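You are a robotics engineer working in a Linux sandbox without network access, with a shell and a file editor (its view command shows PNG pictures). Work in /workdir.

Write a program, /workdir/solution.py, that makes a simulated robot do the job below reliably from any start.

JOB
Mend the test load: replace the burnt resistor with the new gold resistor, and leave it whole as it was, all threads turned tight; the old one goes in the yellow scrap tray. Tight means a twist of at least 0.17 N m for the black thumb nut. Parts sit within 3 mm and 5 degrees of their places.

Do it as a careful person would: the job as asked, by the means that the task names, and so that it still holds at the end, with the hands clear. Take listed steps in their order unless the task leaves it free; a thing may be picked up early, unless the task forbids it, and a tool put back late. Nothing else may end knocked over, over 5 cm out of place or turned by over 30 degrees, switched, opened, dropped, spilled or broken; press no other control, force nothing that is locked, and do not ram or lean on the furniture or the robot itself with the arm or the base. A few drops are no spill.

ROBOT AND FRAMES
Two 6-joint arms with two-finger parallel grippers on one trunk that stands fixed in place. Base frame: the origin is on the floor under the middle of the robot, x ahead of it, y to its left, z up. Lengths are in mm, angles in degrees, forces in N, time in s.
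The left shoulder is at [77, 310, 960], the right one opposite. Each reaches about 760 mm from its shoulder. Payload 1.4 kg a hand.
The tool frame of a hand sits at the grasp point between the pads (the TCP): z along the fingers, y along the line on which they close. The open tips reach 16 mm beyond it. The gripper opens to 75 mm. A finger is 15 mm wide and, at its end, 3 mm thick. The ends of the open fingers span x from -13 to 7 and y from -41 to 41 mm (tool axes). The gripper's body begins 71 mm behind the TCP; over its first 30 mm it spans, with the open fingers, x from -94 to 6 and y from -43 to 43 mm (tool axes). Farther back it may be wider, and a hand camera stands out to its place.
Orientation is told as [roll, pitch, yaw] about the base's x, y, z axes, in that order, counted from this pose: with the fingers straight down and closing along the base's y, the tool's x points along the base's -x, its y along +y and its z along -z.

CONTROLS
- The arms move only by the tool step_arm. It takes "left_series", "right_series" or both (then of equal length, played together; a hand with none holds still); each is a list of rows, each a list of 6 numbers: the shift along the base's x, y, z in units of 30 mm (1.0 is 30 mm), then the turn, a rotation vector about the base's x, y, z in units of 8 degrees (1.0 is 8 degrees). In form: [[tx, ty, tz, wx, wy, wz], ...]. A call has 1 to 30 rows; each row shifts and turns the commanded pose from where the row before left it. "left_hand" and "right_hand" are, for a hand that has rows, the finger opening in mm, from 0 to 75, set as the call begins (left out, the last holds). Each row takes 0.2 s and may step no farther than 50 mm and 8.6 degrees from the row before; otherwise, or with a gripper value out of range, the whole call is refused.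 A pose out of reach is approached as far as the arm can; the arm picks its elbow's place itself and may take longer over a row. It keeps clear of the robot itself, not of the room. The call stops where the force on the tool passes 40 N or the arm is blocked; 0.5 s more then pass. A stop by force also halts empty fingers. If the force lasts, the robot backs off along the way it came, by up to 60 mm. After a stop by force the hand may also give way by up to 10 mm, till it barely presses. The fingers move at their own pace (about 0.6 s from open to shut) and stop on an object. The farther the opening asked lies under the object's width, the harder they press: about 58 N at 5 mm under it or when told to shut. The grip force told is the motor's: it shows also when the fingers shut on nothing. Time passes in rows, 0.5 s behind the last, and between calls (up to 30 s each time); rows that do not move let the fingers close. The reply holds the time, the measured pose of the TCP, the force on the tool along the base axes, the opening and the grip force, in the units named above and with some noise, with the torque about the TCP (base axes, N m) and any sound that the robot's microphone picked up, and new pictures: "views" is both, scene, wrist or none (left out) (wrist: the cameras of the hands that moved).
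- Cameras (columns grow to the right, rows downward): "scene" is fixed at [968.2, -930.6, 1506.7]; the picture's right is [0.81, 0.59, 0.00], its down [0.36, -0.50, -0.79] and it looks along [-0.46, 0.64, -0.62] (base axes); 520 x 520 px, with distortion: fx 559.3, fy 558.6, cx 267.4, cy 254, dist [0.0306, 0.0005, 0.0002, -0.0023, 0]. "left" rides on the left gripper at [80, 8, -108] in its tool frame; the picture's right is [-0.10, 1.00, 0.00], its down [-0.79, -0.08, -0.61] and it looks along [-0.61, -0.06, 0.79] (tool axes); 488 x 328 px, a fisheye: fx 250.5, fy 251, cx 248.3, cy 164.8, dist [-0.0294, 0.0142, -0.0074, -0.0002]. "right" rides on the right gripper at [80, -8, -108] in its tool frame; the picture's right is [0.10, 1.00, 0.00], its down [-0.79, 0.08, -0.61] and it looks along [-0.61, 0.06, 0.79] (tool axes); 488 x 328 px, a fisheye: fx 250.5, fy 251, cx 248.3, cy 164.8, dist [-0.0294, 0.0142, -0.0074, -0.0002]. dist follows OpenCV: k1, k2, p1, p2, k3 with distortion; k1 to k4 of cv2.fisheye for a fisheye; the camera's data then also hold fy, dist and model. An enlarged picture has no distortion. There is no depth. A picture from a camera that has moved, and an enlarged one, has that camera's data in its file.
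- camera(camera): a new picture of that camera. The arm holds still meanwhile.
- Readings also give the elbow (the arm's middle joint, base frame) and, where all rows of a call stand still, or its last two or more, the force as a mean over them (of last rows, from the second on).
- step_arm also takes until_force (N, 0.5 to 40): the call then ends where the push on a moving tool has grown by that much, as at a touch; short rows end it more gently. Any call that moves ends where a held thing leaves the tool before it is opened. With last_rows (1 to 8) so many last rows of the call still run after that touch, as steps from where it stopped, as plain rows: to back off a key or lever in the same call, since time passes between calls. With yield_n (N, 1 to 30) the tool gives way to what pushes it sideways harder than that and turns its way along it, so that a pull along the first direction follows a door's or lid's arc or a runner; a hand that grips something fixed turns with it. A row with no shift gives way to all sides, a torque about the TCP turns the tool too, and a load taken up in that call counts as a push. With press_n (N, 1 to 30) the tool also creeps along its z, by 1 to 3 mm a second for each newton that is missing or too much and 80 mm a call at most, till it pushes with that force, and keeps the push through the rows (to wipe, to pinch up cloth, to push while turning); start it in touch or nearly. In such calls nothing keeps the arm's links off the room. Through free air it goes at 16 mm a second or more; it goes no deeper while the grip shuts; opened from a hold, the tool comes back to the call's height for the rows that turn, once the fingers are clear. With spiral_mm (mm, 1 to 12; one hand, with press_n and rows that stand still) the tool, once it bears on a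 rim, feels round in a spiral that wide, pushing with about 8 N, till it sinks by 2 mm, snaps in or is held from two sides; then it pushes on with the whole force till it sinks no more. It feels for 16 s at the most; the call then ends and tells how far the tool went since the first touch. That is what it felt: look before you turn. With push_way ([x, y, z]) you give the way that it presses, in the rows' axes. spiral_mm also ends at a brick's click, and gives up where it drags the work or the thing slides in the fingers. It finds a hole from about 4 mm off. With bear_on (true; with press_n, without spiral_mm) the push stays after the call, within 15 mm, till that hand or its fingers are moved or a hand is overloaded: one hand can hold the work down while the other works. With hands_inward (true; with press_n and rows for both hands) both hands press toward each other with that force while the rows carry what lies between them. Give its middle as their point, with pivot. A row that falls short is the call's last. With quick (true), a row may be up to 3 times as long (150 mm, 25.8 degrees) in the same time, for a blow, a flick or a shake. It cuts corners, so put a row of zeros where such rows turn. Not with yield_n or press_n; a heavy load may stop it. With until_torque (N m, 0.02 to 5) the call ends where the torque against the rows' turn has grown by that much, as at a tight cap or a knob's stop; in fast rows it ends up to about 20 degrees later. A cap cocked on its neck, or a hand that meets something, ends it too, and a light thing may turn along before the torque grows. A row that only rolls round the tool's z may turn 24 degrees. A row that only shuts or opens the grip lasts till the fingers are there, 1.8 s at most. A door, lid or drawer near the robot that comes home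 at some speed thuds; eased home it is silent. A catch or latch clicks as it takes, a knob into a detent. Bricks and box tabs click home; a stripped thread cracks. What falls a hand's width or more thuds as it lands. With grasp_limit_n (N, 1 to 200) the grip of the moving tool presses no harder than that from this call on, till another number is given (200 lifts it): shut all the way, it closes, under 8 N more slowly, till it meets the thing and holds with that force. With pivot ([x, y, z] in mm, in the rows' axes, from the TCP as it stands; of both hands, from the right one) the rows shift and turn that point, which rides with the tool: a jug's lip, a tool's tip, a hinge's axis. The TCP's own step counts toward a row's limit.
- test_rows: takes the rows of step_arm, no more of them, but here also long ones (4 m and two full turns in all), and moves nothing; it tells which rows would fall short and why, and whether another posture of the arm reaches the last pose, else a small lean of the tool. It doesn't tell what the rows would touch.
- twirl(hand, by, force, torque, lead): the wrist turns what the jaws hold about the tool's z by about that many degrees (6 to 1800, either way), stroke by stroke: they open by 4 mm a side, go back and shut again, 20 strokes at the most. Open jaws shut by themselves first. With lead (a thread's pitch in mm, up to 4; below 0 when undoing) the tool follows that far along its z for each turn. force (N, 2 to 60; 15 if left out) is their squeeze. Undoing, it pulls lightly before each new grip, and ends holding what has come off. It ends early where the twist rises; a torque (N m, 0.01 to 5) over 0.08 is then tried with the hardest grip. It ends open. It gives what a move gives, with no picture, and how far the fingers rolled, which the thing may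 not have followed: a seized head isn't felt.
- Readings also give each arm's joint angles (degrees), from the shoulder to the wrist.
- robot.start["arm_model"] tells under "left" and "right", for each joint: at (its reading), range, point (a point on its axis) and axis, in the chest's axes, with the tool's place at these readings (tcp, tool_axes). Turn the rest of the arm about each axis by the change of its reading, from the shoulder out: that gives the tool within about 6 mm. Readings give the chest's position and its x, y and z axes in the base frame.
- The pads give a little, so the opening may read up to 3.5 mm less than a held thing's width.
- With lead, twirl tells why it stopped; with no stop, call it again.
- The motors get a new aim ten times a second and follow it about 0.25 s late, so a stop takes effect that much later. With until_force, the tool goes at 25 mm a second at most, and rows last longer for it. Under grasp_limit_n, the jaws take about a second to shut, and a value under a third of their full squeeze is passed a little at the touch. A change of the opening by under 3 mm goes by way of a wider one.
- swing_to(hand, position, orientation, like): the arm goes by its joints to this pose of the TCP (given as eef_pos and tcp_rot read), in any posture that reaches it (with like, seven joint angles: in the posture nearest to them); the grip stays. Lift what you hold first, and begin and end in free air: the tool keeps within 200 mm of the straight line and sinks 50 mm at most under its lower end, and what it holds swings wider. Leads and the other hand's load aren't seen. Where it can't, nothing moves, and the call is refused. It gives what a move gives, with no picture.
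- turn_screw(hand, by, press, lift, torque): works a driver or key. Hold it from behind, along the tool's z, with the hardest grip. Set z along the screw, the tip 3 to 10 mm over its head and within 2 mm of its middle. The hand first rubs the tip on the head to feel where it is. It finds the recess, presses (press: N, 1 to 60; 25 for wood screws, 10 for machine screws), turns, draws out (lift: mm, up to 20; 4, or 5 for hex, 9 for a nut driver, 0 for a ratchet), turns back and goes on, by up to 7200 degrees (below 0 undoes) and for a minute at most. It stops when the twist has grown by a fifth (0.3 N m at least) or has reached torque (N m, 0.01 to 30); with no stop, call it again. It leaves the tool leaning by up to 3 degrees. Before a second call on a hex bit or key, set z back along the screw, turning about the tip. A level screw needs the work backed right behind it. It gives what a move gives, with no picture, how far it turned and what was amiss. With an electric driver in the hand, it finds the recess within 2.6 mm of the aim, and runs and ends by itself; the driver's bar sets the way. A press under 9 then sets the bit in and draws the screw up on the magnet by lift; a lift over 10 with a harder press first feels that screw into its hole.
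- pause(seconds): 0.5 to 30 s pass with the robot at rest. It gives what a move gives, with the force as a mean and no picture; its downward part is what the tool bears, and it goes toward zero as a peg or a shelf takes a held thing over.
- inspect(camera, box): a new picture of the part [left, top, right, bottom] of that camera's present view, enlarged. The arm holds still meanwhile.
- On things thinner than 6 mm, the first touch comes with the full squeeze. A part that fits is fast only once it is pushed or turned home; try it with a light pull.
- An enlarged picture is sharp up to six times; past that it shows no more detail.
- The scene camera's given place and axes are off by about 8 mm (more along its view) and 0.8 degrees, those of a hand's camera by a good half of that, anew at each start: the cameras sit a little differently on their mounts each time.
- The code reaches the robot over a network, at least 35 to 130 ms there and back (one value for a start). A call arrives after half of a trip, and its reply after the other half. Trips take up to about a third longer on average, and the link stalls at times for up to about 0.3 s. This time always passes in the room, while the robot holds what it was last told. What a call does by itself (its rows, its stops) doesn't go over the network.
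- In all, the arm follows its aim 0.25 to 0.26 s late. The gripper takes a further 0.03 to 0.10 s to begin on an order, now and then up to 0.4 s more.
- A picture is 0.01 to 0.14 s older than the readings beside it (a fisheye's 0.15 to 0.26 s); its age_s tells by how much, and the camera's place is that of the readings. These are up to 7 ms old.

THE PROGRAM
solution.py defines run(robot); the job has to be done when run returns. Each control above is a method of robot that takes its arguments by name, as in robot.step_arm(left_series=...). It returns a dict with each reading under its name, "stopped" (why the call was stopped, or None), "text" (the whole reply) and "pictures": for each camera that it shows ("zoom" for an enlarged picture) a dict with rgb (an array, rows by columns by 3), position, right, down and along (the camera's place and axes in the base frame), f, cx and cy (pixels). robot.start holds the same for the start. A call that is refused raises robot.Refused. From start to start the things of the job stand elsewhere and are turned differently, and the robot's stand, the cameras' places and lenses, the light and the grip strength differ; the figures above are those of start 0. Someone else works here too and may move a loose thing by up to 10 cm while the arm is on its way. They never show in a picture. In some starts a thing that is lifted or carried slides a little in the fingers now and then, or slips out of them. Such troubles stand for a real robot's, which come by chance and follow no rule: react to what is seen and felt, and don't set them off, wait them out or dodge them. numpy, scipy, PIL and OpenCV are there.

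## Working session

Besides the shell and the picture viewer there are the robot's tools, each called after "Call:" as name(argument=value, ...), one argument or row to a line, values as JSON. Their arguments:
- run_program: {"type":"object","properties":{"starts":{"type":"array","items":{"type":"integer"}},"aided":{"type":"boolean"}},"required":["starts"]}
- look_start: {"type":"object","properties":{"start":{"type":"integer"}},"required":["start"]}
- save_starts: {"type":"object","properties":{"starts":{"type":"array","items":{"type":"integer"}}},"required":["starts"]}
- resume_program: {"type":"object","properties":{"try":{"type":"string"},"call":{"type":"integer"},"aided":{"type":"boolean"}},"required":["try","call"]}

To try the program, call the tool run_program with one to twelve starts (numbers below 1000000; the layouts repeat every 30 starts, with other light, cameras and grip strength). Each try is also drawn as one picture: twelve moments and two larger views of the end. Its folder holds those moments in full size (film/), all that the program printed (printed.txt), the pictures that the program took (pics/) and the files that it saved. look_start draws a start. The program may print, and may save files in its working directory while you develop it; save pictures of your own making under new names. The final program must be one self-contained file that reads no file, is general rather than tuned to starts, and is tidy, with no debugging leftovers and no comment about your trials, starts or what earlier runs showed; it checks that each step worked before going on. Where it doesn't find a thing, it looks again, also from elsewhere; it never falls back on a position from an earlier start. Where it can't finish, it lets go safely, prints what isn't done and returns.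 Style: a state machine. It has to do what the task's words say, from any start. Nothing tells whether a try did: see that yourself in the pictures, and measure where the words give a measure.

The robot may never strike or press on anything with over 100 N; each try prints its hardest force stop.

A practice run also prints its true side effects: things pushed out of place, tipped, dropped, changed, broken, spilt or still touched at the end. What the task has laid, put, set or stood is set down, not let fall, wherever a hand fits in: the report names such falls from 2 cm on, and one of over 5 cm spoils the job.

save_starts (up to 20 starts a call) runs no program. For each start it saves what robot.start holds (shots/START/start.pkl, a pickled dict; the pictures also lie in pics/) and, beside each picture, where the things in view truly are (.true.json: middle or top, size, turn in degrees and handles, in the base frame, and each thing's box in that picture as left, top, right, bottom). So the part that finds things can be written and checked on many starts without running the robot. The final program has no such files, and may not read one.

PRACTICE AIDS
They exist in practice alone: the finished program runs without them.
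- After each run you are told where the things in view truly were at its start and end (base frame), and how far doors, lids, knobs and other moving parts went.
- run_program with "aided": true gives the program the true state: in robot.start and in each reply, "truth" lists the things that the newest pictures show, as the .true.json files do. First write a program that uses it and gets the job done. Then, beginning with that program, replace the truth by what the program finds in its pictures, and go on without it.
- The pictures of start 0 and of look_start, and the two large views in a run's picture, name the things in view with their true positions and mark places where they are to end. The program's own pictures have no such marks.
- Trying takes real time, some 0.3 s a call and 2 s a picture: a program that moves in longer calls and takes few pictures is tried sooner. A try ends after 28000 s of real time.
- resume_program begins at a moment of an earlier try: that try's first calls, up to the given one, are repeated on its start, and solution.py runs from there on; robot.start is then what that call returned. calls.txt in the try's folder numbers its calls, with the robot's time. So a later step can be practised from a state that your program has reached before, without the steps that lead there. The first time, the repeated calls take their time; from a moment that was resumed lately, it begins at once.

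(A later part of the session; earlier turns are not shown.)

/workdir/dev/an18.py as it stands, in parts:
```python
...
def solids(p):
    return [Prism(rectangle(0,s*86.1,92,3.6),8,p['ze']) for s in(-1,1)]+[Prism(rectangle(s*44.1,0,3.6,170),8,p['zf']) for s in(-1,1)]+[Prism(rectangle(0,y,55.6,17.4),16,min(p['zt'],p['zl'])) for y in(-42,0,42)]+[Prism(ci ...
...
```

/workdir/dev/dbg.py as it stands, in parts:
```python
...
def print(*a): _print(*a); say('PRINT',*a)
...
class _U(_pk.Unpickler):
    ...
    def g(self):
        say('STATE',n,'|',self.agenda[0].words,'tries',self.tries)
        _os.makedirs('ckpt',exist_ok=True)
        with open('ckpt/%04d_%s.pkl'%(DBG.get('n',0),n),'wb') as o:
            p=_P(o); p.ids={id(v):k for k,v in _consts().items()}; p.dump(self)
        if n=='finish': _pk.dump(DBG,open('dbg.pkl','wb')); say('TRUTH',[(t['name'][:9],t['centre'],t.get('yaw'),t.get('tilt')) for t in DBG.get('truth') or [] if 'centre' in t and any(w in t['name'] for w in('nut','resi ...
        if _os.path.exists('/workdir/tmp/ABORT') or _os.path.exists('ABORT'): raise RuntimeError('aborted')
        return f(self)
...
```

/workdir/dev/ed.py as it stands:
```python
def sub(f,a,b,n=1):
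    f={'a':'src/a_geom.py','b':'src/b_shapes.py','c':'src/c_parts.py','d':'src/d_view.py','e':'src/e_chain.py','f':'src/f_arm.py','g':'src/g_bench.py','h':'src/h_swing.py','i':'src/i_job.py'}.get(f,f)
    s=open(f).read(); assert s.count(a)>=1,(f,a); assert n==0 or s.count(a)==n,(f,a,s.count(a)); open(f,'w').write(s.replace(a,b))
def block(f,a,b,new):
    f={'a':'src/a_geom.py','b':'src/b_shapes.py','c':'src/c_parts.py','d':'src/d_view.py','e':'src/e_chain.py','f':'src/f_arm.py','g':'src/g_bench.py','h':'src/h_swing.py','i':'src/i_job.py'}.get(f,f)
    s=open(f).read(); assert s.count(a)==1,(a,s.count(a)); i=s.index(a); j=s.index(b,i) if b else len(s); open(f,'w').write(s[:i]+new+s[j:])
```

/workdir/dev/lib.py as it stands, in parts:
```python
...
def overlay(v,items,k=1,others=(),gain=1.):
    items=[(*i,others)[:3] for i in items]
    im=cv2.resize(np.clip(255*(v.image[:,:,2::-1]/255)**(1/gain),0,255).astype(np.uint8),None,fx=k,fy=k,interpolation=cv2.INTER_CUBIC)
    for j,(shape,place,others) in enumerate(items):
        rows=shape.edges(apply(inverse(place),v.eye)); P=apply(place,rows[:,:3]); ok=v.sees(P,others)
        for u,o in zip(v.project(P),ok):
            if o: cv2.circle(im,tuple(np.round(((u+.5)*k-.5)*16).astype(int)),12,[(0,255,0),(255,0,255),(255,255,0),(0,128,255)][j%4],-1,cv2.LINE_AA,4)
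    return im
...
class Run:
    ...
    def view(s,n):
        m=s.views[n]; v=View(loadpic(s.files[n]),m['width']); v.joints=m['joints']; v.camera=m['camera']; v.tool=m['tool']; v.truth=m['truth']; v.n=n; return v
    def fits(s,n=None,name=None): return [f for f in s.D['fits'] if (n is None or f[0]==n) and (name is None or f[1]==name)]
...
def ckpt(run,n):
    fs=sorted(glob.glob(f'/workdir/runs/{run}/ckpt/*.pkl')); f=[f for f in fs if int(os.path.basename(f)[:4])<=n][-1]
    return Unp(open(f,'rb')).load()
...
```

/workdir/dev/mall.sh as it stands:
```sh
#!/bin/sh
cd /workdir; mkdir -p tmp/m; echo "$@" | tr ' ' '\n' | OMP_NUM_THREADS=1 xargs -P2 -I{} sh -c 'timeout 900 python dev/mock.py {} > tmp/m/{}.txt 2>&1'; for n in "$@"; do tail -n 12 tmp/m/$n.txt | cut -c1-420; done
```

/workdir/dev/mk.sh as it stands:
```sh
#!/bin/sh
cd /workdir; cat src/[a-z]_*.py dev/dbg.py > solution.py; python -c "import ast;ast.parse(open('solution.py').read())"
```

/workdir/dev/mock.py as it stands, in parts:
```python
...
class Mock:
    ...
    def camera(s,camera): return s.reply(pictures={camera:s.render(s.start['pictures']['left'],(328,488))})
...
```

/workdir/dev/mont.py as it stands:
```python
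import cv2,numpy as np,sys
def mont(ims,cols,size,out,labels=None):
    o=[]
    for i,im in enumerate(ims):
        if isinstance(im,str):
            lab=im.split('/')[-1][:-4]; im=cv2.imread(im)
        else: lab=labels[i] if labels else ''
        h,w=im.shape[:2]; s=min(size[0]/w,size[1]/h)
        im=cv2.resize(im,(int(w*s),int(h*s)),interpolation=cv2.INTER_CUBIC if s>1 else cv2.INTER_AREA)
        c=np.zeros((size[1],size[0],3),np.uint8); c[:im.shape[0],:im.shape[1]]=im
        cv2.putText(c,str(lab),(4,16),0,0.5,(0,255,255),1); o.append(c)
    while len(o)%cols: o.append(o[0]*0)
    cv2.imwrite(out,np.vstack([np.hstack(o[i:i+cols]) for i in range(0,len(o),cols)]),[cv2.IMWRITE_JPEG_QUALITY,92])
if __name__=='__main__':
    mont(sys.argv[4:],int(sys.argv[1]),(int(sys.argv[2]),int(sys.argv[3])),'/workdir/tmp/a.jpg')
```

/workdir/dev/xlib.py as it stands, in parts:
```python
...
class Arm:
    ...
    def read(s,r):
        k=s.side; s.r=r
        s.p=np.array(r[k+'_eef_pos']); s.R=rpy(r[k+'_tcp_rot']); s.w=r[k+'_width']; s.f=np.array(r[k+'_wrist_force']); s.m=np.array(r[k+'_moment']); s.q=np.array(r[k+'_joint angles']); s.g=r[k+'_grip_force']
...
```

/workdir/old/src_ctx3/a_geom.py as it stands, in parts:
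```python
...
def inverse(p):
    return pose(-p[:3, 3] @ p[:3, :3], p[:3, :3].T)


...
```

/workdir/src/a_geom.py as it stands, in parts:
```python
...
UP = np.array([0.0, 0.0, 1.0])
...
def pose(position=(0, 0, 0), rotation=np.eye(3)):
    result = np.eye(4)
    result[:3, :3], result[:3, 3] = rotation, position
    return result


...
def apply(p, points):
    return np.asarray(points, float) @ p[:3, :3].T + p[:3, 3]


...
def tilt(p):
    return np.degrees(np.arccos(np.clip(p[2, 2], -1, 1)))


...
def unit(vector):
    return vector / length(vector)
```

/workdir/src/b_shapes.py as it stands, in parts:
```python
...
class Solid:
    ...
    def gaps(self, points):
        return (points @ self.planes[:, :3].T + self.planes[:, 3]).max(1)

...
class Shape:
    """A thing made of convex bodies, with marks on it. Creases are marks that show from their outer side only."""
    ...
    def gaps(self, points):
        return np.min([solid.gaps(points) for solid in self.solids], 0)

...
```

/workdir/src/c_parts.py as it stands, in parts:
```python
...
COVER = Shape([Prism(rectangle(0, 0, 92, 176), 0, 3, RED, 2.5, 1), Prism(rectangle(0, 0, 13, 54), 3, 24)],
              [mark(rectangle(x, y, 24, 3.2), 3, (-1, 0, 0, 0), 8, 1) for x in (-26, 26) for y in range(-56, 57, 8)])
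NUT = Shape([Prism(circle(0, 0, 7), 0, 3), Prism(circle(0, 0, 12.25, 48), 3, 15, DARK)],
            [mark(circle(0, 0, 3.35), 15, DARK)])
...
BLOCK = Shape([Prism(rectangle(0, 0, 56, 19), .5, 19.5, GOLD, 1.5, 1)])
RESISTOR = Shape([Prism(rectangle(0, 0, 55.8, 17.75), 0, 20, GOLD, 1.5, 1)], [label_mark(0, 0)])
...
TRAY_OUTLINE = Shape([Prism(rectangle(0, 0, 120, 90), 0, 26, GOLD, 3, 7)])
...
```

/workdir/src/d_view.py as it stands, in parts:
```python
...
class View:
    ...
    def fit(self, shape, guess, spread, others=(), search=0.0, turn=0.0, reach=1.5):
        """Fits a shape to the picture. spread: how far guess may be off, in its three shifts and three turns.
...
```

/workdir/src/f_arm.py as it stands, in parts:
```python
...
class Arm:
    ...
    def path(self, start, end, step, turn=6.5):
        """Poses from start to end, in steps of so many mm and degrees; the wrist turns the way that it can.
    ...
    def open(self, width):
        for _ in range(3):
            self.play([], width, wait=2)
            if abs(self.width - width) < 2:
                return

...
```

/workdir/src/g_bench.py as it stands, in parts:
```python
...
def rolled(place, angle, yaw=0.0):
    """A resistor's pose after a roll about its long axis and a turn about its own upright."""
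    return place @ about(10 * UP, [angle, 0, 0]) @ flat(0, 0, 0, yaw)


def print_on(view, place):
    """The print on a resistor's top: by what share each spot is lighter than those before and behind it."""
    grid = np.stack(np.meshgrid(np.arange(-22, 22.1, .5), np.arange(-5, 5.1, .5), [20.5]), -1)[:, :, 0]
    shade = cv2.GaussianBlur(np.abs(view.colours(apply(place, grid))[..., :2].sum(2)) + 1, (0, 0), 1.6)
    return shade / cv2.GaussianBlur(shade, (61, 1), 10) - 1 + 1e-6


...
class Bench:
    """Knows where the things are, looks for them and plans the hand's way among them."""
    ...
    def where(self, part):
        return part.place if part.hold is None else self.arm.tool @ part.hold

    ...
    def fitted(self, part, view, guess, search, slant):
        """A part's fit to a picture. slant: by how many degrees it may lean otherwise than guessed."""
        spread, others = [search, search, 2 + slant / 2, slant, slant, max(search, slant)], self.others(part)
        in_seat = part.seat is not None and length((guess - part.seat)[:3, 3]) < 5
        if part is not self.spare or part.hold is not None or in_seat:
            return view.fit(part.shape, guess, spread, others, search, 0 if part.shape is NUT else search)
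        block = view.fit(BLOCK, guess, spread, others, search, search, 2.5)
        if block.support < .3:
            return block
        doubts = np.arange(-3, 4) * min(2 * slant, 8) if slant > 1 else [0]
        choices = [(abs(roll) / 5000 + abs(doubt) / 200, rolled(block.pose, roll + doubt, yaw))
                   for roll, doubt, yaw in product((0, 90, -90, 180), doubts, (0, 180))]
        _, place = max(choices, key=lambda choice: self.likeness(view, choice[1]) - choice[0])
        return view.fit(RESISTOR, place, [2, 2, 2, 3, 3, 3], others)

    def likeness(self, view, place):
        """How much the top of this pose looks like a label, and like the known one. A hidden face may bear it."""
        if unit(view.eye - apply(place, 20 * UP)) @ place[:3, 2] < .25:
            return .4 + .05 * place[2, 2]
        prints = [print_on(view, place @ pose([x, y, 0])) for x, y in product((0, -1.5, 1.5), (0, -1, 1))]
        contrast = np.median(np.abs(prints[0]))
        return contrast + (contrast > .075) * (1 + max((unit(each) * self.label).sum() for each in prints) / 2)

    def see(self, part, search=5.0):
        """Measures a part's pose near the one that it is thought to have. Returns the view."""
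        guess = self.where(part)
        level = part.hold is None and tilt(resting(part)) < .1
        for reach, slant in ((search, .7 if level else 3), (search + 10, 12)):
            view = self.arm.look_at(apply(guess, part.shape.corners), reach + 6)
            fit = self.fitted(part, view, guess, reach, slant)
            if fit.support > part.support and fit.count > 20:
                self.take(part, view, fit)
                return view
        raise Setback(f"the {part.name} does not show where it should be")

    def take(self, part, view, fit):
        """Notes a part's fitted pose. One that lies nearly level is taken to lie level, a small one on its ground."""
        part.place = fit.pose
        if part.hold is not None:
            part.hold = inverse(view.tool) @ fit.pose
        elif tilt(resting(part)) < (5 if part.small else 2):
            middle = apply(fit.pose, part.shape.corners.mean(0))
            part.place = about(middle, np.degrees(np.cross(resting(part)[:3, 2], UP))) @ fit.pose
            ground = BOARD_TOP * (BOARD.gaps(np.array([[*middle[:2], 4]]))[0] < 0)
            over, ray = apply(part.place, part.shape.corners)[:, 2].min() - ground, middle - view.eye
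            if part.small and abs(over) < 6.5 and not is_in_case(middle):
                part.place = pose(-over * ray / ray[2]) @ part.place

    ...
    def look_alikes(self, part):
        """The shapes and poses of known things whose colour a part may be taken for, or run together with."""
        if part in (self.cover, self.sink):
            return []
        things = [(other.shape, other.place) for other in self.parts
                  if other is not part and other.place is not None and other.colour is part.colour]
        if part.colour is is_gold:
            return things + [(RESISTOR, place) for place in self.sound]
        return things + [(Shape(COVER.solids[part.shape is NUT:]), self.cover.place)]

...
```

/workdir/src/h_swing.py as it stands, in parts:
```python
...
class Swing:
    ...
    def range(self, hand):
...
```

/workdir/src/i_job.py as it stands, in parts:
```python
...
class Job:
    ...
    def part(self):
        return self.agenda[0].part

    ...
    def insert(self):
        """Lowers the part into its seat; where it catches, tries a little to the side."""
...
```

```bash
cd /workdir; ls runs | tail -3; ls tmp/ABORT 2>/dev/null; cat dev/extra.py | head -3; cat > dev/an48.py <<'E'
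import sys; sys.path.insert(0,'/workdir/dev')
from lib import *
b=Bench(None)
for d in sorted(glob.glob('/workdir/runs/015_start*')):
    name=os.path.basename(d); R=Run(name); seen=set(); out=[]
    for f in R.fits(name='BLOCK'):
        if f[4]<.5 or f[0] in seen or f[0] not in R.files: continue
        T=R.views[f[0]]['truth']; g=[t for t in T if t['name']=='gold resistor' and (t['centre'][2]!=826 or t['tilt'])]
        if not g: continue
        key=(tuple(g[0]['centre']),tuple((f[6][:3,3]/30).round()))
        if key in seen: continue
        seen|={f[0],key}; v=R.view(f[0]); v.camera=f[6]; old=ckpt(name,f[0]).bench; b.label=0.
        b.case=old.case; b.sound=old.sound
        for p,q in zip(b.parts,old.parts): p.place,p.seat=q.place,q.seat
        r=b.fitted(b.spare,v,f[2],10,12)
        out.append(f"{f[0]}:{g[0]['tilt']}/{tilt(r.pose):.0f}{'+' if unit(v.eye-r.pose[:3,3])@r.pose[:3,2]>.25 else '-'}({r.support:.2f})")
    print(name[4:],*out,flush=True)
E
python dev/an48.py
```

```text
015_start7
015_start8
015_start9
SEED=0
DROPS={0:{'take off the left':4,'take off the right':8},5:{'take off the left':2,'take off the right':8},14:{'take off the left':1,'fit the left':4,'fit the right':6},
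       6:{'take off the cover':5,'take out the heat':5,'put the burnt':3},3:{'take out the heat':6,'put the burnt':6},22:{'put the burnt':8,'fit the new':5},
start0 348:13/14+(0.81) 351:13/14+(0.76)
start1 19:16/14+(0.92) 310:15/20+(0.71) 314:15/26+(0.73) 317:15/20+(0.81) 344:0/1+(0.81) 346:0/2+(0.87)
start10 18:0/1+(0.82) 283:0/1+(0.81) 285:0/2+(0.81)
start13 19:0/2+(0.95) 304:0/2+(0.89) 307:0/2+(0.81) 328:90/88-(0.84) 332:90/88-(0.79) 339:90/87-(0.85) 344:90/97-(0.89) 353:90/87-(0.83) 360:90/99-(0.80) 363:90/93-(0.88) 388:180/88-(0.40) 391:180/86-(0.61) 395:180/89-(0.35) 401:180/84-(0.40) 406:180/82-(0.33) 411:180/81-(0.33) 496:180/2+(0.53)
start16 28:11/14+(0.66) 318:10/8+(0.87)
start18 23:90/88-(0.92) 27:90/86-(0.61) 30:90/87-(0.71) 59:180/80-(0.61) 63:180/75-(0.52) 66:180/80-(0.56) 118:180/79-(0.50)
start24 29:0/1+(0.84) 325:0/5+(0.65) 327:0/2+(0.81)
start25 28:15/16+(0.86) 333:14/14+(0.83) 337:14/14+(0.44) 340:14/16+(0.71) 366:0/0+(0.85) 368:0/2+(0.81)
start4 22:0/3+(0.81) 312:0/1+(0.97) 316:0/9+(0.73) 319:0/10+(0.74) 346:0/1+(0.82) 373:105/2+(0.19) 376:105/76+(0.62) 380:105/75-(0.84) 390:105/29+(0.18) 393:105/109-(0.87)
start7 19:0/1+(0.81) 302:0/2+(0.81) 304:0/1+(0.81)
start8 18:90/86-(0.83) 22:90/86+(0.96) 25:90/89+(0.78) 34:90/92+(0.64) 41:90/89+(0.81) 51:90/89+(0.84) 76:0/2+(0.92) 339:0/1+(0.84) 341:0/1+(0.77) 344:0/2+(0.81)
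start9 19:11/10+(0.89) 319:10/10+(0.85) 321:10/9+(0.81)
```

```bash
cd /workdir; cat > dev/an49.py <<'E'
import sys; sys.path.insert(0,'/workdir/dev')
from lib import *
b=Bench(None); ims=[]
for a in sys.argv[1:]:
    name,n=a.split(':'); n=int(n); R=Run(name); f=[f for f in R.fits(n,'BLOCK') if f[4]>.5][0]
    v=R.view(n); v.camera=f[6]; old=ckpt(name,n).bench; b.case=old.case; b.sound=old.sound
    for p,q in zip(b.parts,old.parts): p.place,p.seat=q.place,q.seat
    r=b.fitted(b.spare,v,f[2],10,12); print(a,tilt(f[3]),tilt(r.pose),r.support,np.median(np.abs(print_on(v,r.pose))))
    for roll in (0,90,-90,180): print('   ',roll,[round(b.likeness(v,rolled(f[3],roll+d)),2) for d in range(-24,25,8)])
    ims.append(overlay(v,[(BLOCK,f[3]),(RESISTOR,r.pose)]))
mont(ims,4,(400,400),'tmp/a.jpg',sys.argv[1:])
E
python dev/an49.py 015_start13:496 015_start4:376 015_start4:390 015_start4:373 015_start1:314 015_start25:337 015_start4:319 015_start4:380
```

```text
015_start13:496 2.265952647002176 2.081107345703571 0.5323044733603621 0.11658852
    0 [np.float32(0.01), np.float32(0.06), np.float32(1.12), np.float32(1.11), np.float32(1.13), np.float32(1.08), np.float32(0.03)]
    90 [np.float64(0.42), np.float64(0.41), np.float64(0.41), np.float64(0.4), np.float64(0.39), np.float64(0.39), np.float64(0.38)]
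    -90 [np.float64(0.38), np.float64(0.39), np.float64(0.39), np.float64(0.4), np.float64(0.41), np.float32(0.0), np.float32(0.0)]
    180 [np.float64(0.35), np.float64(0.35), np.float64(0.35), np.float64(0.35), np.float64(0.35), np.float64(0.35), np.float64(0.35)]
015_start4:376 12.809692667555584 76.32648710621974 0.6223776643164485 0.0055839554
    0 [np.float32(0.0), np.float32(0.0), np.float32(0.0), np.float32(0.0), np.float32(0.0), np.float32(0.0), np.float32(0.0)]
    90 [np.float32(0.0), np.float32(0.0), np.float32(0.0), np.float64(0.41), np.float64(0.4), np.float64(0.4), np.float64(0.39)]
    -90 [np.float64(0.37), np.float64(0.38), np.float64(0.38), np.float64(0.39), np.float64(0.4), np.float64(0.4), np.float64(0.41)]
    180 [np.float64(0.36), np.float64(0.36), np.float64(0.35), np.float64(0.35), np.float64(0.35), np.float64(0.35), np.float64(0.35)]
015_start4:390 69.46450312550313 28.63113044282864 0.17567361129649584 0.01265757
    0 [np.float32(0.0), np.float32(0.0), np.float32(0.0), np.float32(0.0), np.float32(0.0), np.float32(0.0), np.float32(0.0)]
    90 [np.float64(0.36), np.float64(0.36), np.float64(0.36), np.float64(0.35), np.float64(0.35), np.float64(0.35), np.float64(0.35)]
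    -90 [np.float64(0.44), np.float64(0.44), np.float64(0.44), np.float32(0.01), np.float32(0.01), np.float32(0.01), np.float32(0.01)]
    180 [np.float64(0.36), np.float64(0.37), np.float64(0.38), np.float64(0.38), np.float64(0.39), np.float64(0.4), np.float64(0.4)]
015_start4:373 13.942172959417258 2.3107134838003542 0.1859756886582863 0.06264438
    0 [np.float32(0.0), np.float32(0.01), np.float32(0.01), np.float32(0.01), np.float32(0.01), np.float32(0.01), np.float32(0.01)]
    90 [np.float32(0.01), np.float32(0.01), np.float32(0.01), np.float64(0.41), np.float64(0.4), np.float64(0.4), np.float64(0.39)]
    -90 [np.float64(0.37), np.float64(0.38), np.float64(0.38), np.float64(0.39), np.float64(0.4), np.float64(0.4), np.float64(0.41)]
    180 [np.float64(0.36), np.float64(0.36), np.float64(0.35), np.float64(0.35), np.float64(0.35), np.float64(0.35), np.float64(0.35)]
015_start1:314 22.270023716948025 25.519560283857437 0.7250429506045516 0.109974876
    0 [np.float32(0.07), np.float32(1.08), np.float32(1.12), np.float32(1.12), np.float32(1.08), np.float32(0.03), np.float64(0.44)]
    90 [np.float64(0.4), np.float64(0.4), np.float64(0.39), np.float64(0.38), np.float64(0.38), np.float64(0.37), np.float64(0.36)]
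    -90 [np.float32(0.01), np.float32(0.01), np.float32(0.01), np.float32(0.01), np.float32(0.01), np.float32(0.01), np.float32(0.01)]
    180 [np.float64(0.35), np.float64(0.35), np.float64(0.35), np.float64(0.35), np.float64(0.36), np.float64(0.36), np.float64(0.36)]
015_start25:337 13.150219655186998 14.434554375803557 0.436745696678684 0.073478654
    0 [np.float32(0.07), np.float32(1.11), np.float32(1.1), np.float32(1.08), np.float32(0.07), np.float32(0.03), np.float32(0.02)]
    90 [np.float32(0.02), np.float32(0.02), np.float32(0.02), np.float32(0.02), np.float32(0.02), np.float32(0.03), np.float64(0.38)]
    -90 [np.float64(0.38), np.float64(0.39), np.float64(0.4), np.float64(0.4), np.float64(0.41), np.float64(0.42), np.float64(0.42)]
    180 [np.float64(0.35), np.float64(0.35), np.float64(0.35), np.float64(0.35), np.float64(0.35), np.float64(0.35), np.float64(0.36)]
015_start4:319 0.29548721068982725 10.39536512304038 0.741624768679901 0.110074446
    0 [np.float32(0.02), np.float32(0.06), np.float32(1.08), np.float32(1.13), np.float32(1.11), np.float32(0.06), np.float64(0.45)]
    90 [np.float64(0.42), np.float64(0.41), np.float64(0.41), np.float64(0.4), np.float64(0.39), np.float64(0.39), np.float64(0.38)]
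    -90 [np.float32(0.01), np.float32(0.01), np.float32(0.01), np.float32(0.01), np.float32(0.01), np.float32(0.01), np.float32(0.01)]
    180 [np.float64(0.35), np.float64(0.35), np.float64(0.35), np.float64(0.35), np.float64(0.35), np.float64(0.35), np.float64(0.35)]
015_start4:380 78.25468681481735 74.91132871285782 0.8386907603885655 0.009286927
    0 [np.float32(0.01), np.float64(0.42), np.float64(0.42), np.float64(0.41), np.float64(0.4), np.float64(0.4), np.float64(0.39)]
    90 [np.float64(0.36), np.float64(0.36), np.float64(0.35), np.float64(0.35), np.float64(0.35), np.float64(0.35), np.float64(0.35)]
    -90 [np.float32(0.0), np.float32(0.0), np.float32(0.0), np.float32(0.0), np.float32(0.0), np.float32(0.0), np.float32(0.0)]
    180 [np.float64(0.37), np.float64(0.38), np.float64(0.38), np.float64(0.39), np.float64(0.4), np.float32(0.01), np.float32(0.01)]
```

View /workdir/tmp/a.jpg

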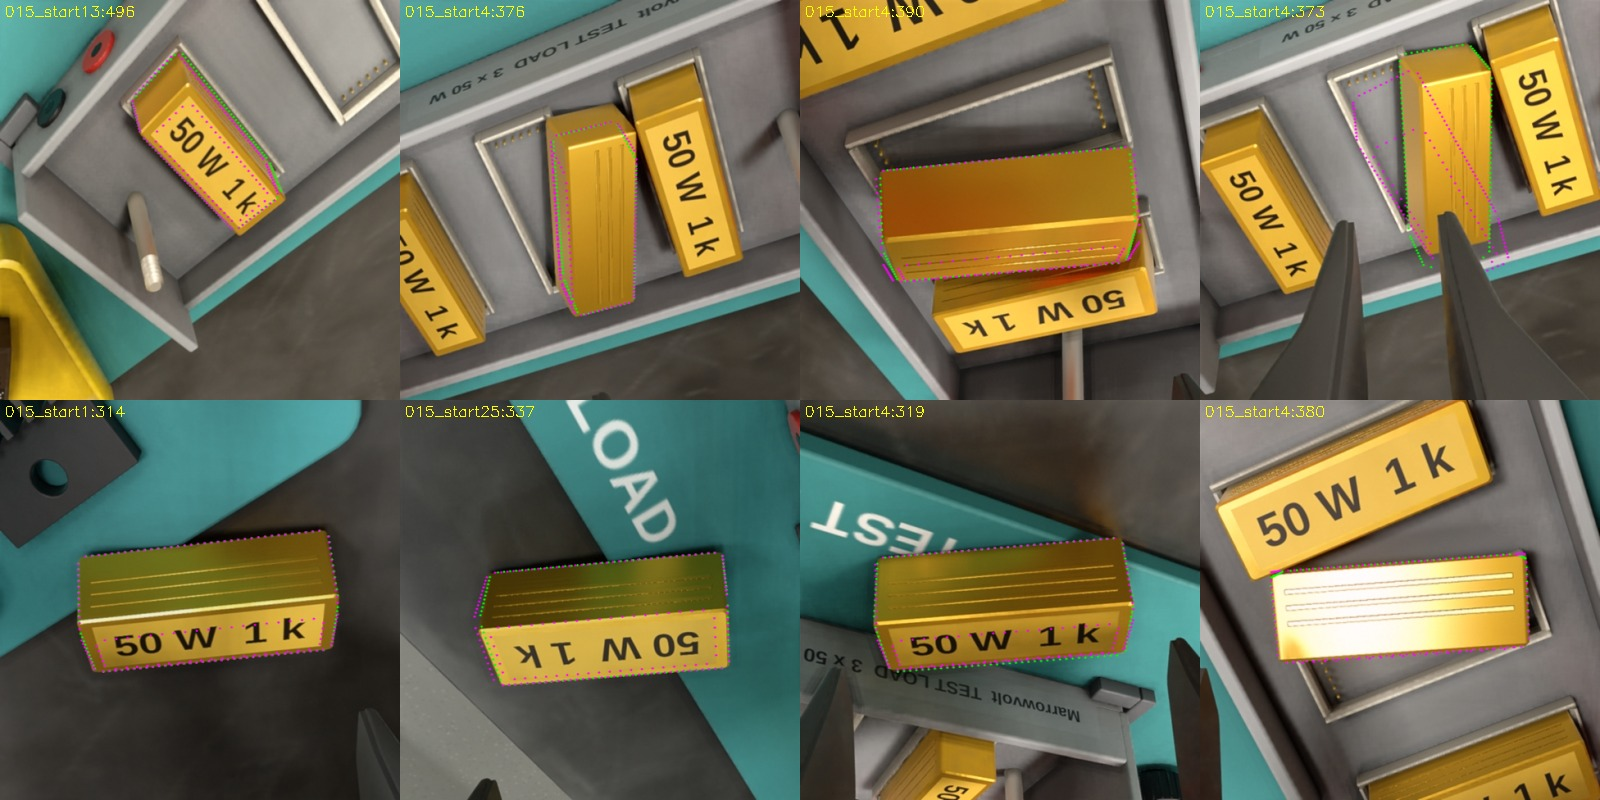

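```bash
cd /workdir; PYTHONPATH=dev python - <<'E'
from ed import *
sub('g','''        _, place = max(choices, key=lambda choice: self.likeness(view, choice[1]) - choice[0])
        return view.fit(RESISTOR, place, [2, 2, 2, 3, 3, 3], others)
''','''        _, place = max(choices, key=lambda choice: self.likeness(view, choice[1]) - choice[0])
        return view.fit(RESISTOR, place, [2, 2, 2, 3, 3, 3], others) if faces(view, place) else block._replace(pose=place)
''')
sub('g','''        if unit(view.eye - apply(place, 20 * UP)) @ place[:3, 2] < .25:
''','''        if not faces(view, place):
''')
sub('g','''def print_on(view, place):''','''def faces(view, place):
    """Whether a resistor's top faces the camera."""
    return unit(view.eye - apply(place, 20 * UP)) @ place[:3, 2] > .25


def print_on(view, place):''')
sub('g','''            if fit.support > part.support and fit.count > 20:
                self.take(part, view, fit)
                return view
''','''            if self.convinces(part, fit):
                self.take(part, view, fit)
                return view
''')
sub('g','''                if fit.support > part.support and fit.count > 20:
''','''                if self.convinces(part, fit):
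''')
sub('g','''    def take(self, part, view, fit):''','''    def convinces(self, part, fit):
        """Whether a fit is good, and not one of another thing that looks alike."""
        middle = apply(fit.pose, part.shape.corners.mean(0))
        return fit.support > part.support and fit.count > 20 and all(
            shape.gaps(apply(inverse(place), [middle]))[0] > 0
            for shape, place in self.look_alikes(part) if shape is not TRAY_OUTLINE)

    def take(self, part, view, fit):''')
sub('g','''        things = [(other.shape, other.place) for other in self.parts
                  if other is not part and other.place is not None and other.colour is part.colour]
''','''        things = [(other.shape, self.where(other)) for other in self.parts
                  if other is not part and other.place is not None and other.colour is part.colour]
''')
sub('g','''        return things + [(Shape(COVER.solids[part.shape is NUT:]), self.cover.place)]''','''        return things + [(COVER_HANDLE if part.shape is NUT else COVER, self.cover.place)]''')
f='c' if 'NUT = Shape' in open('src/c_parts.py').read() else 'b'
sub(f,'''NUT = Shape(''','''COVER_HANDLE = Shape(COVER.solids[1:])
NUT = Shape(''')
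E
python dev/an48.py | grep -E "start(4|13|18|8) "; dev/mall.sh 8 7 | cut -c1-200; dev/mk.sh; rm -f tmp/ABORT
```

```text
start13 19:0/2+(0.95) 304:0/2+(0.89) 307:0/2+(0.81) 328:90/91-(0.74) 332:90/89-(0.69) 339:90/89-(0.93) 344:90/100-(0.67) 353:90/90-(0.93) 360:90/102-(0.60) 363:90/97-(0.59) 388:180/89-(0.49) 391:180/88-(0.77) 395:180/90-(0.89) 401:180/87-(0.80) 406:180/85-(0.63) 411:180/84-(0.55) 496:180/2+(0.53)
start18 23:90/89-(0.76) 27:90/83-(0.96) 30:90/88-(0.77) 59:180/84-(0.78) 63:180/78-(0.72) 66:180/83-(0.68) 118:180/83-(0.69)
start4 22:0/3+(0.81) 312:0/1+(0.97) 316:0/9+(0.73) 319:0/10+(0.74) 346:0/1+(0.82) 373:105/2+(0.19) 376:105/78-(0.71) 380:105/78-(0.88) 390:105/31+(0.63) 393:105/113-(0.69)
start8 18:90/88-(0.70) 22:90/86+(0.96) 25:90/89+(0.78) 34:90/92+(0.64) 41:90/89+(0.81) 51:90/89+(0.84) 76:0/2+(0.92) 339:0/1+(0.84) 341:0/1+(0.77) 344:0/2+(0.81)
The test load is mended.
8 calls 712 pics 167 t 997 cpu 45 set() (np.float64(2.8), 'board', 62) spare [ 0.1  0.1 16. ] 0 nuts [np.float64(-0.08), np.float64(-0.08)]
    new r>[-20 180]180/[ 0 22] new r>[-54 163]-40/[50 36] left >[  8 132]-80/[-3 22] right>[ 56 130]-60/[-2 22] cover>[  0 414]0/[ 0 22] heat >[  0 280]90/[ 0 22] burnt>[   0 -175]-45/[-45  22] new r>
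The test load is mended.
7 calls 679 pics 157 t 944 cpu 28 set() (np.float64(3.1), 'cover', 102) spare [ 0.   0.1 16. ] 0 nuts [np.float64(-0.08), np.float64(-0.08)]
    left >[ 10 132]-80/[-23  22] right>[-32 162]-20/[-17  22] cover>[  0 414]0/[ 0 22] heat >[  0 280]90/[ 0 22] burnt>[  46 -155]-51/[-51  36] new r>[0 0]0/[ 0 29] heat >[0 0]0/[-90  22] cover>[0 0]0
```

Call:
run_program(
  starts=[0,5,14,6,3,22,10,28,29,2,16,18],
  aided=true,
)

```text
start 0: the program ran to its end; ended at 971 s after 604 calls; force stops 0; side effects: none; picture: runs/016_start0/film.png
truly, at the start (base frame, mm): black heat sink middle [460.0, 0.0, 844.0], turned -90.0 degrees; red vented cover middle [460.0, 0.0, 864.0], turned -90.0 degrees; gold resistor middle [460.0, 42.0, 826.0], turned -90.0 degrees; gold resistor middle [545.0, 171.0, 816.0], turned -128.0 degrees; gold resistor middle [460.0, -42.0, 826.0], turned -90.0 degrees; black thumb nut middle [460.0, 72.0, 863.0], turned -90.0 degrees; black thumb nut middle [460.0, -72.0, 863.0], turned -90.0 degrees; burnt resistor middle [460.0, 0.0, 826.0], turned -90.0 degrees; scrap tray top [460.0, -175.0, 812.0], turned -90.0 degrees; yellow scrap tray middle [460.0, -175.0, 821.0], turned -90.0 degrees; test load case middle [460.0, 0.0, 835.0], turned -90.0 degrees; teal kit board middle [450.0, 0.0, 806.0], turned -90.0 degrees; tester contact arm middle [650.0, 444.0, 834.0], turned to -40.0 degrees (shut -40.0, open 0.0); coin cell tester middle [640.0, 420.0, 811.0], turned -90.0 degrees; coin cell marked A middle [615.0, 300.0, 802.0], turned 30.0 degrees; coin cell marked B middle [603.0, 264.0, 802.0], turned 30.0 degrees
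truly, at the end (base frame, mm): black heat sink middle [460.0, 0.0, 844.0], turned -91.0 degrees; red vented cover middle [460.0, -1.0, 864.0], turned -90.0 degrees; gold resistor middle [460.0, 41.0, 826.0], turned -90.0 degrees; gold resistor middle [546.0, 171.0, 816.0], turned -129.0 degrees; gold resistor middle [460.0, -43.0, 826.0], turned -90.0 degrees; black thumb nut middle [464.0, 128.0, 815.0], turned -23.0 degrees; black thumb nut middle [442.0, 72.0, 867.0], turned -68.0 degrees; burnt resistor middle [460.0, -1.0, 826.0], turned -90.0 degrees; scrap tray top [460.0, -175.0, 812.0], turned -90.0 degrees; test load case middle [460.0, -1.0, 835.0], turned -90.0 degrees; teal kit board middle [450.0, 0.0, 806.0], turned -90.0 degrees; yellow scrap tray middle [460.0, -175.0, 821.0], turned -90.0 degrees; test load leaflet middle [446.0, -579.0, 933.0], turned -90.0 degrees; flux brush middle [631.0, -254.0, 806.0], turned -10.0 degrees; flux pen middle [576.0, -386.0, 806.0], turned -88.0 degrees; dark red radio development board middle [748.0, 4.0, 808.0], turned 2.0 degrees
truly, parts that move: tester contact arm turns from -40 (shut) to 0 (open) degrees: -40 at the start, -40 to -40 on the way, -40 at the end; BTN0 button slides from 0 (shut) to 1 (open) mm: -0 at the start, -0 to -0 on the way, -0 at the end; power source slide switch slides from 0 (shut) to 3 (open) mm: 0 at the start, 0 to 0 on the way, 0 at the end; development board RESET button slides from 0 (shut) to 1 (open) mm: -0 at the start, -0 to -0 on the way, -0 at the end
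Could not take off the left thumb nut: forced drop
Could not take off the left thumb nut: the fingers do not hold the left thumb nut
Could not take off the left thumb nut: the left thumb nut does not show where it should be
Could not take off the left thumb nut: the fingers do not hold the left thumb nut
Could not take off the left thumb nut: the fingers do not hold the left thumb nut
Could not take off the left thumb nut: the left thumb nut does not show where it should be
Could not take off the right thumb nut: forced drop
Could not take off the right thumb nut: forced drop
Could not take off the right thumb nut: the right thumb nut is not to be found
Could not take off the right thumb nut: the right thumb nut is not to be found
Could not take off the right thumb nut: the right thumb nut is not to be found
Could not take off the right thumb nut: the right thumb nut is not to be found
Could not take off the right thumb nut: the right thumb nut is not to be found
Could not take off the right thumb nut: the right thumb nut is not to be found
Could not take off the right thumb nut: the right thumb nut is not to be found
Could not take off the right thumb nut: the right thumb nut is not to be found
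Not done: take off the right thumb nut; take off the cover; find the burnt resistor; take out the heat sink; read the labels; put the burnt resistor in the scrap tray; fit the new resistor; fit the heat sink; fit the cover; fit the left thumb nut; fit the right thumb nut; take the hand clear

start 5: the program ran to its end; ended at 684 s after 419 calls; force stops 0; side effects: none; picture: runs/016_start5/film.png
truly, at the start (base frame, mm): black heat sink middle [510.0, 100.0, 844.0], turned -90.0 degrees; red vented cover middle [510.0, 100.0, 864.0], turned -90.0 degrees; gold resistor middle [510.0, 142.0, 826.0], turned -90.0 degrees; gold resistor middle [407.0, 98.0, 816.0], turned 136.0 degrees; gold resistor middle [510.0, 58.0, 826.0], turned -90.0 degrees; black thumb nut middle [510.0, 172.0, 863.0], turned -90.0 degrees; black thumb nut middle [510.0, 28.0, 863.0], turned -90.0 degrees; burnt resistor middle [510.0, 100.0, 826.0], turned -90.0 degrees; test load leaflet middle [493.0, -453.0, 933.0], turned -92.0 degrees; test load case middle [510.0, 100.0, 835.0], turned -90.0 degrees; teal kit board middle [500.0, 100.0, 806.0], turned -90.0 degrees; yellow scrap tray middle [510.0, -75.0, 821.0], turned -90.0 degrees; flux pen middle [626.0, -285.0, 806.0], turned -88.0 degrees; blue heat mat middle [700.0, -285.0, 801.0], turned -90.0 degrees; blue repair board middle [705.0, -285.0, 804.0], turned -90.0 degrees
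truly, at the end (base frame, mm): black heat sink middle [509.0, 99.0, 844.0], turned -90.0 degrees; red vented cover middle [509.0, 99.0, 864.0], turned -90.0 degrees; gold resistor middle [509.0, 141.0, 826.0], turned -90.0 degrees; gold resistor middle [406.0, 98.0, 816.0], turned 137.0 degrees; gold resistor middle [509.0, 57.0, 826.0], turned -90.0 degrees; black thumb nut middle [544.0, 218.0, 815.0], turned 112.0 degrees; black thumb nut middle [489.0, 102.0, 867.0], turned 78.0 degrees; burnt resistor middle [509.0, 99.0, 826.0], turned -90.0 degrees; scrap tray top [510.0, -75.0, 812.0], turned -90.0 degrees; test load leaflet middle [493.0, -453.0, 933.0], turned -92.0 degrees; yellow scrap tray middle [510.0, -75.0, 821.0], turned -90.0 degrees; test load case middle [509.0, 99.0, 835.0], turned -90.0 degrees; teal kit board middle [500.0, 100.0, 806.0], turned -90.0 degrees; flux pen middle [626.0, -285.0, 806.0], turned -88.0 degrees; flux brush middle [681.0, -153.0, 806.0], turned -10.0 degrees; blue heat mat middle [700.0, -285.0, 801.0], turned -90.0 degrees
truly, parts that move: BTN0 button slides from 0 (shut) to 1 (open) mm: -0 at the start, -0 to -0 on the way, -0 at the end; power source slide switch slides from 0 (shut) to 3 (open) mm: 0 at the start, 0 to 0 on the way, 0 at the end; BTN1 button slides from 0 (shut) to 1 (open) mm: -0 at the start, -0 to -0 on the way, -0 at the end; tester contact arm turns from -40 (shut) to 0 (open) degrees: -40 at the start, -40 to -40 on the way, -40 at the end
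Could not take off the left thumb nut: forced drop
Could not take off the right thumb nut: forced drop
Could not take off the right thumb nut: the right thumb nut is not to be found
Could not take off the right thumb nut: the right thumb nut is not to be found
Could not take off the right thumb nut: the right thumb nut is not to be found
Could not take off the right thumb nut: the right thumb nut is not to be found
Could not take off the right thumb nut: the right thumb nut does not show where it should be
Could not take off the right thumb nut: the right thumb nut is not to be found
Could not take off the right thumb nut: the right thumb nut is not to be found
Could not take off the right thumb nut: the right thumb nut is not to be found
Not done: take off the right thumb nut; take off the cover; find the burnt resistor; take out the heat sink; read the labels; put the burnt resistor in the scrap tray; fit the new resistor; fit the heat sink; fit the cover; fit the left thumb nut; fit the right thumb nut; take the hand clear

start 14: the program ran to its end; ended at 820 s after 560 calls; force stops 0; side effects: none; picture: runs/016_start14/film.png
truly, at the start (base frame, mm): black heat sink middle [360.0, 100.0, 844.0], turned -90.0 degrees; red vented cover middle [360.0, 100.0, 864.0], turned -90.0 degrees; gold resistor middle [260.0, 123.0, 817.0], turned -94.0 degrees; black thumb nut middle [360.0, 172.0, 863.0], turned -90.0 degrees; black thumb nut middle [360.0, 28.0, 863.0], turned -90.0 degrees; burnt resistor middle [360.0, 100.0, 826.0], turned -90.0 degrees; scrap tray top [360.0, -75.0, 812.0], turned -90.0 degrees; flux pen middle [476.0, -285.0, 806.0], turned -88.0 degrees; blue heat mat middle [550.0, -285.0, 801.0], turned -90.0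 degrees; blue repair board middle [555.0, -285.0, 804.0], turned -90.0 degrees; flux brush middle [531.0, -153.0, 806.0], turned -10.0 degrees; clogged fume filter middle [680.0, -272.0, 882.0], turned -90.0 degrees; test load leaflet middle [344.0, -421.0, 933.0], turned -90.0 degrees; soldering iron cord middle [608.0, -453.0, 807.0]; fume fan middle [700.0, -272.0, 869.0], turned -90.0 degrees; alcohol dispenser middle [640.0, -135.0, 842.0], turned -90.0 degrees
truly, at the end (base frame, mm): black heat sink middle [360.0, 100.0, 844.0], turned -90.0 degrees; red vented cover middle [360.0, 99.0, 864.0], turned -90.0 degrees; gold resistor middle [360.0, 142.0, 826.0], turned -90.0 degrees; gold resistor middle [360.0, 100.0, 826.0], turned -89.0 degrees; gold resistor middle [360.0, 58.0, 826.0], turned -90.0 degrees; black thumb nut middle [365.0, 218.0, 820.0], turned 0.0 degrees; black thumb nut middle [407.0, 230.0, 815.0], turned 31.0 degrees; burnt resistor middle [359.0, -78.0, 822.0], turned -135.0 degrees; scrap tray top [360.0, -75.0, 812.0], turned -90.0 degrees; flux pen middle [476.0, -285.0, 806.0], turned -88.0 degrees; blue heat mat middle [550.0, -285.0, 801.0], turned -90.0 degrees; blue repair board middle [555.0, -285.0, 804.0], turned -90.0 degrees; flux brush middle [531.0, -153.0, 806.0], turned -10.0 degrees; clogged fume filter middle [680.0, -272.0, 882.0], turned -90.0 degrees; test load leaflet middle [344.0, -421.0, 933.0], turned -90.0 degrees; soldering iron cord middle [608.0, -453.0, 807.0]
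Could not take off the left thumb nut: forced drop
Could not fit the left thumb nut: forced drop
Could not fit the left thumb nut: forced drop
Could not fit the left thumb nut: there is no way to take hold of the left thumb nut
Could not fit the left thumb nut: there is no way to take hold of the left thumb nut
Could not fit the left thumb nut: there is no way to take hold of the left thumb nut
Could not fit the left thumb nut: there is no way to take hold of the left thumb nut
Could not fit the left thumb nut: there is no way to take hold of the left thumb nut
Could not fit the left thumb nut: there is no way to take hold of the left thumb nut
Could not fit the left thumb nut: there is no way to take hold of the left thumb nut
Could not fit the left thumb nut: there is no way to take hold of the left thumb nut
Not done: fit the left thumb nut; fit the right thumb nut; take the hand clear

start 6: the program ran to its end; ended at 872 s after 572 calls; force stops 0; side effects: none; picture: runs/016_start6/film.png
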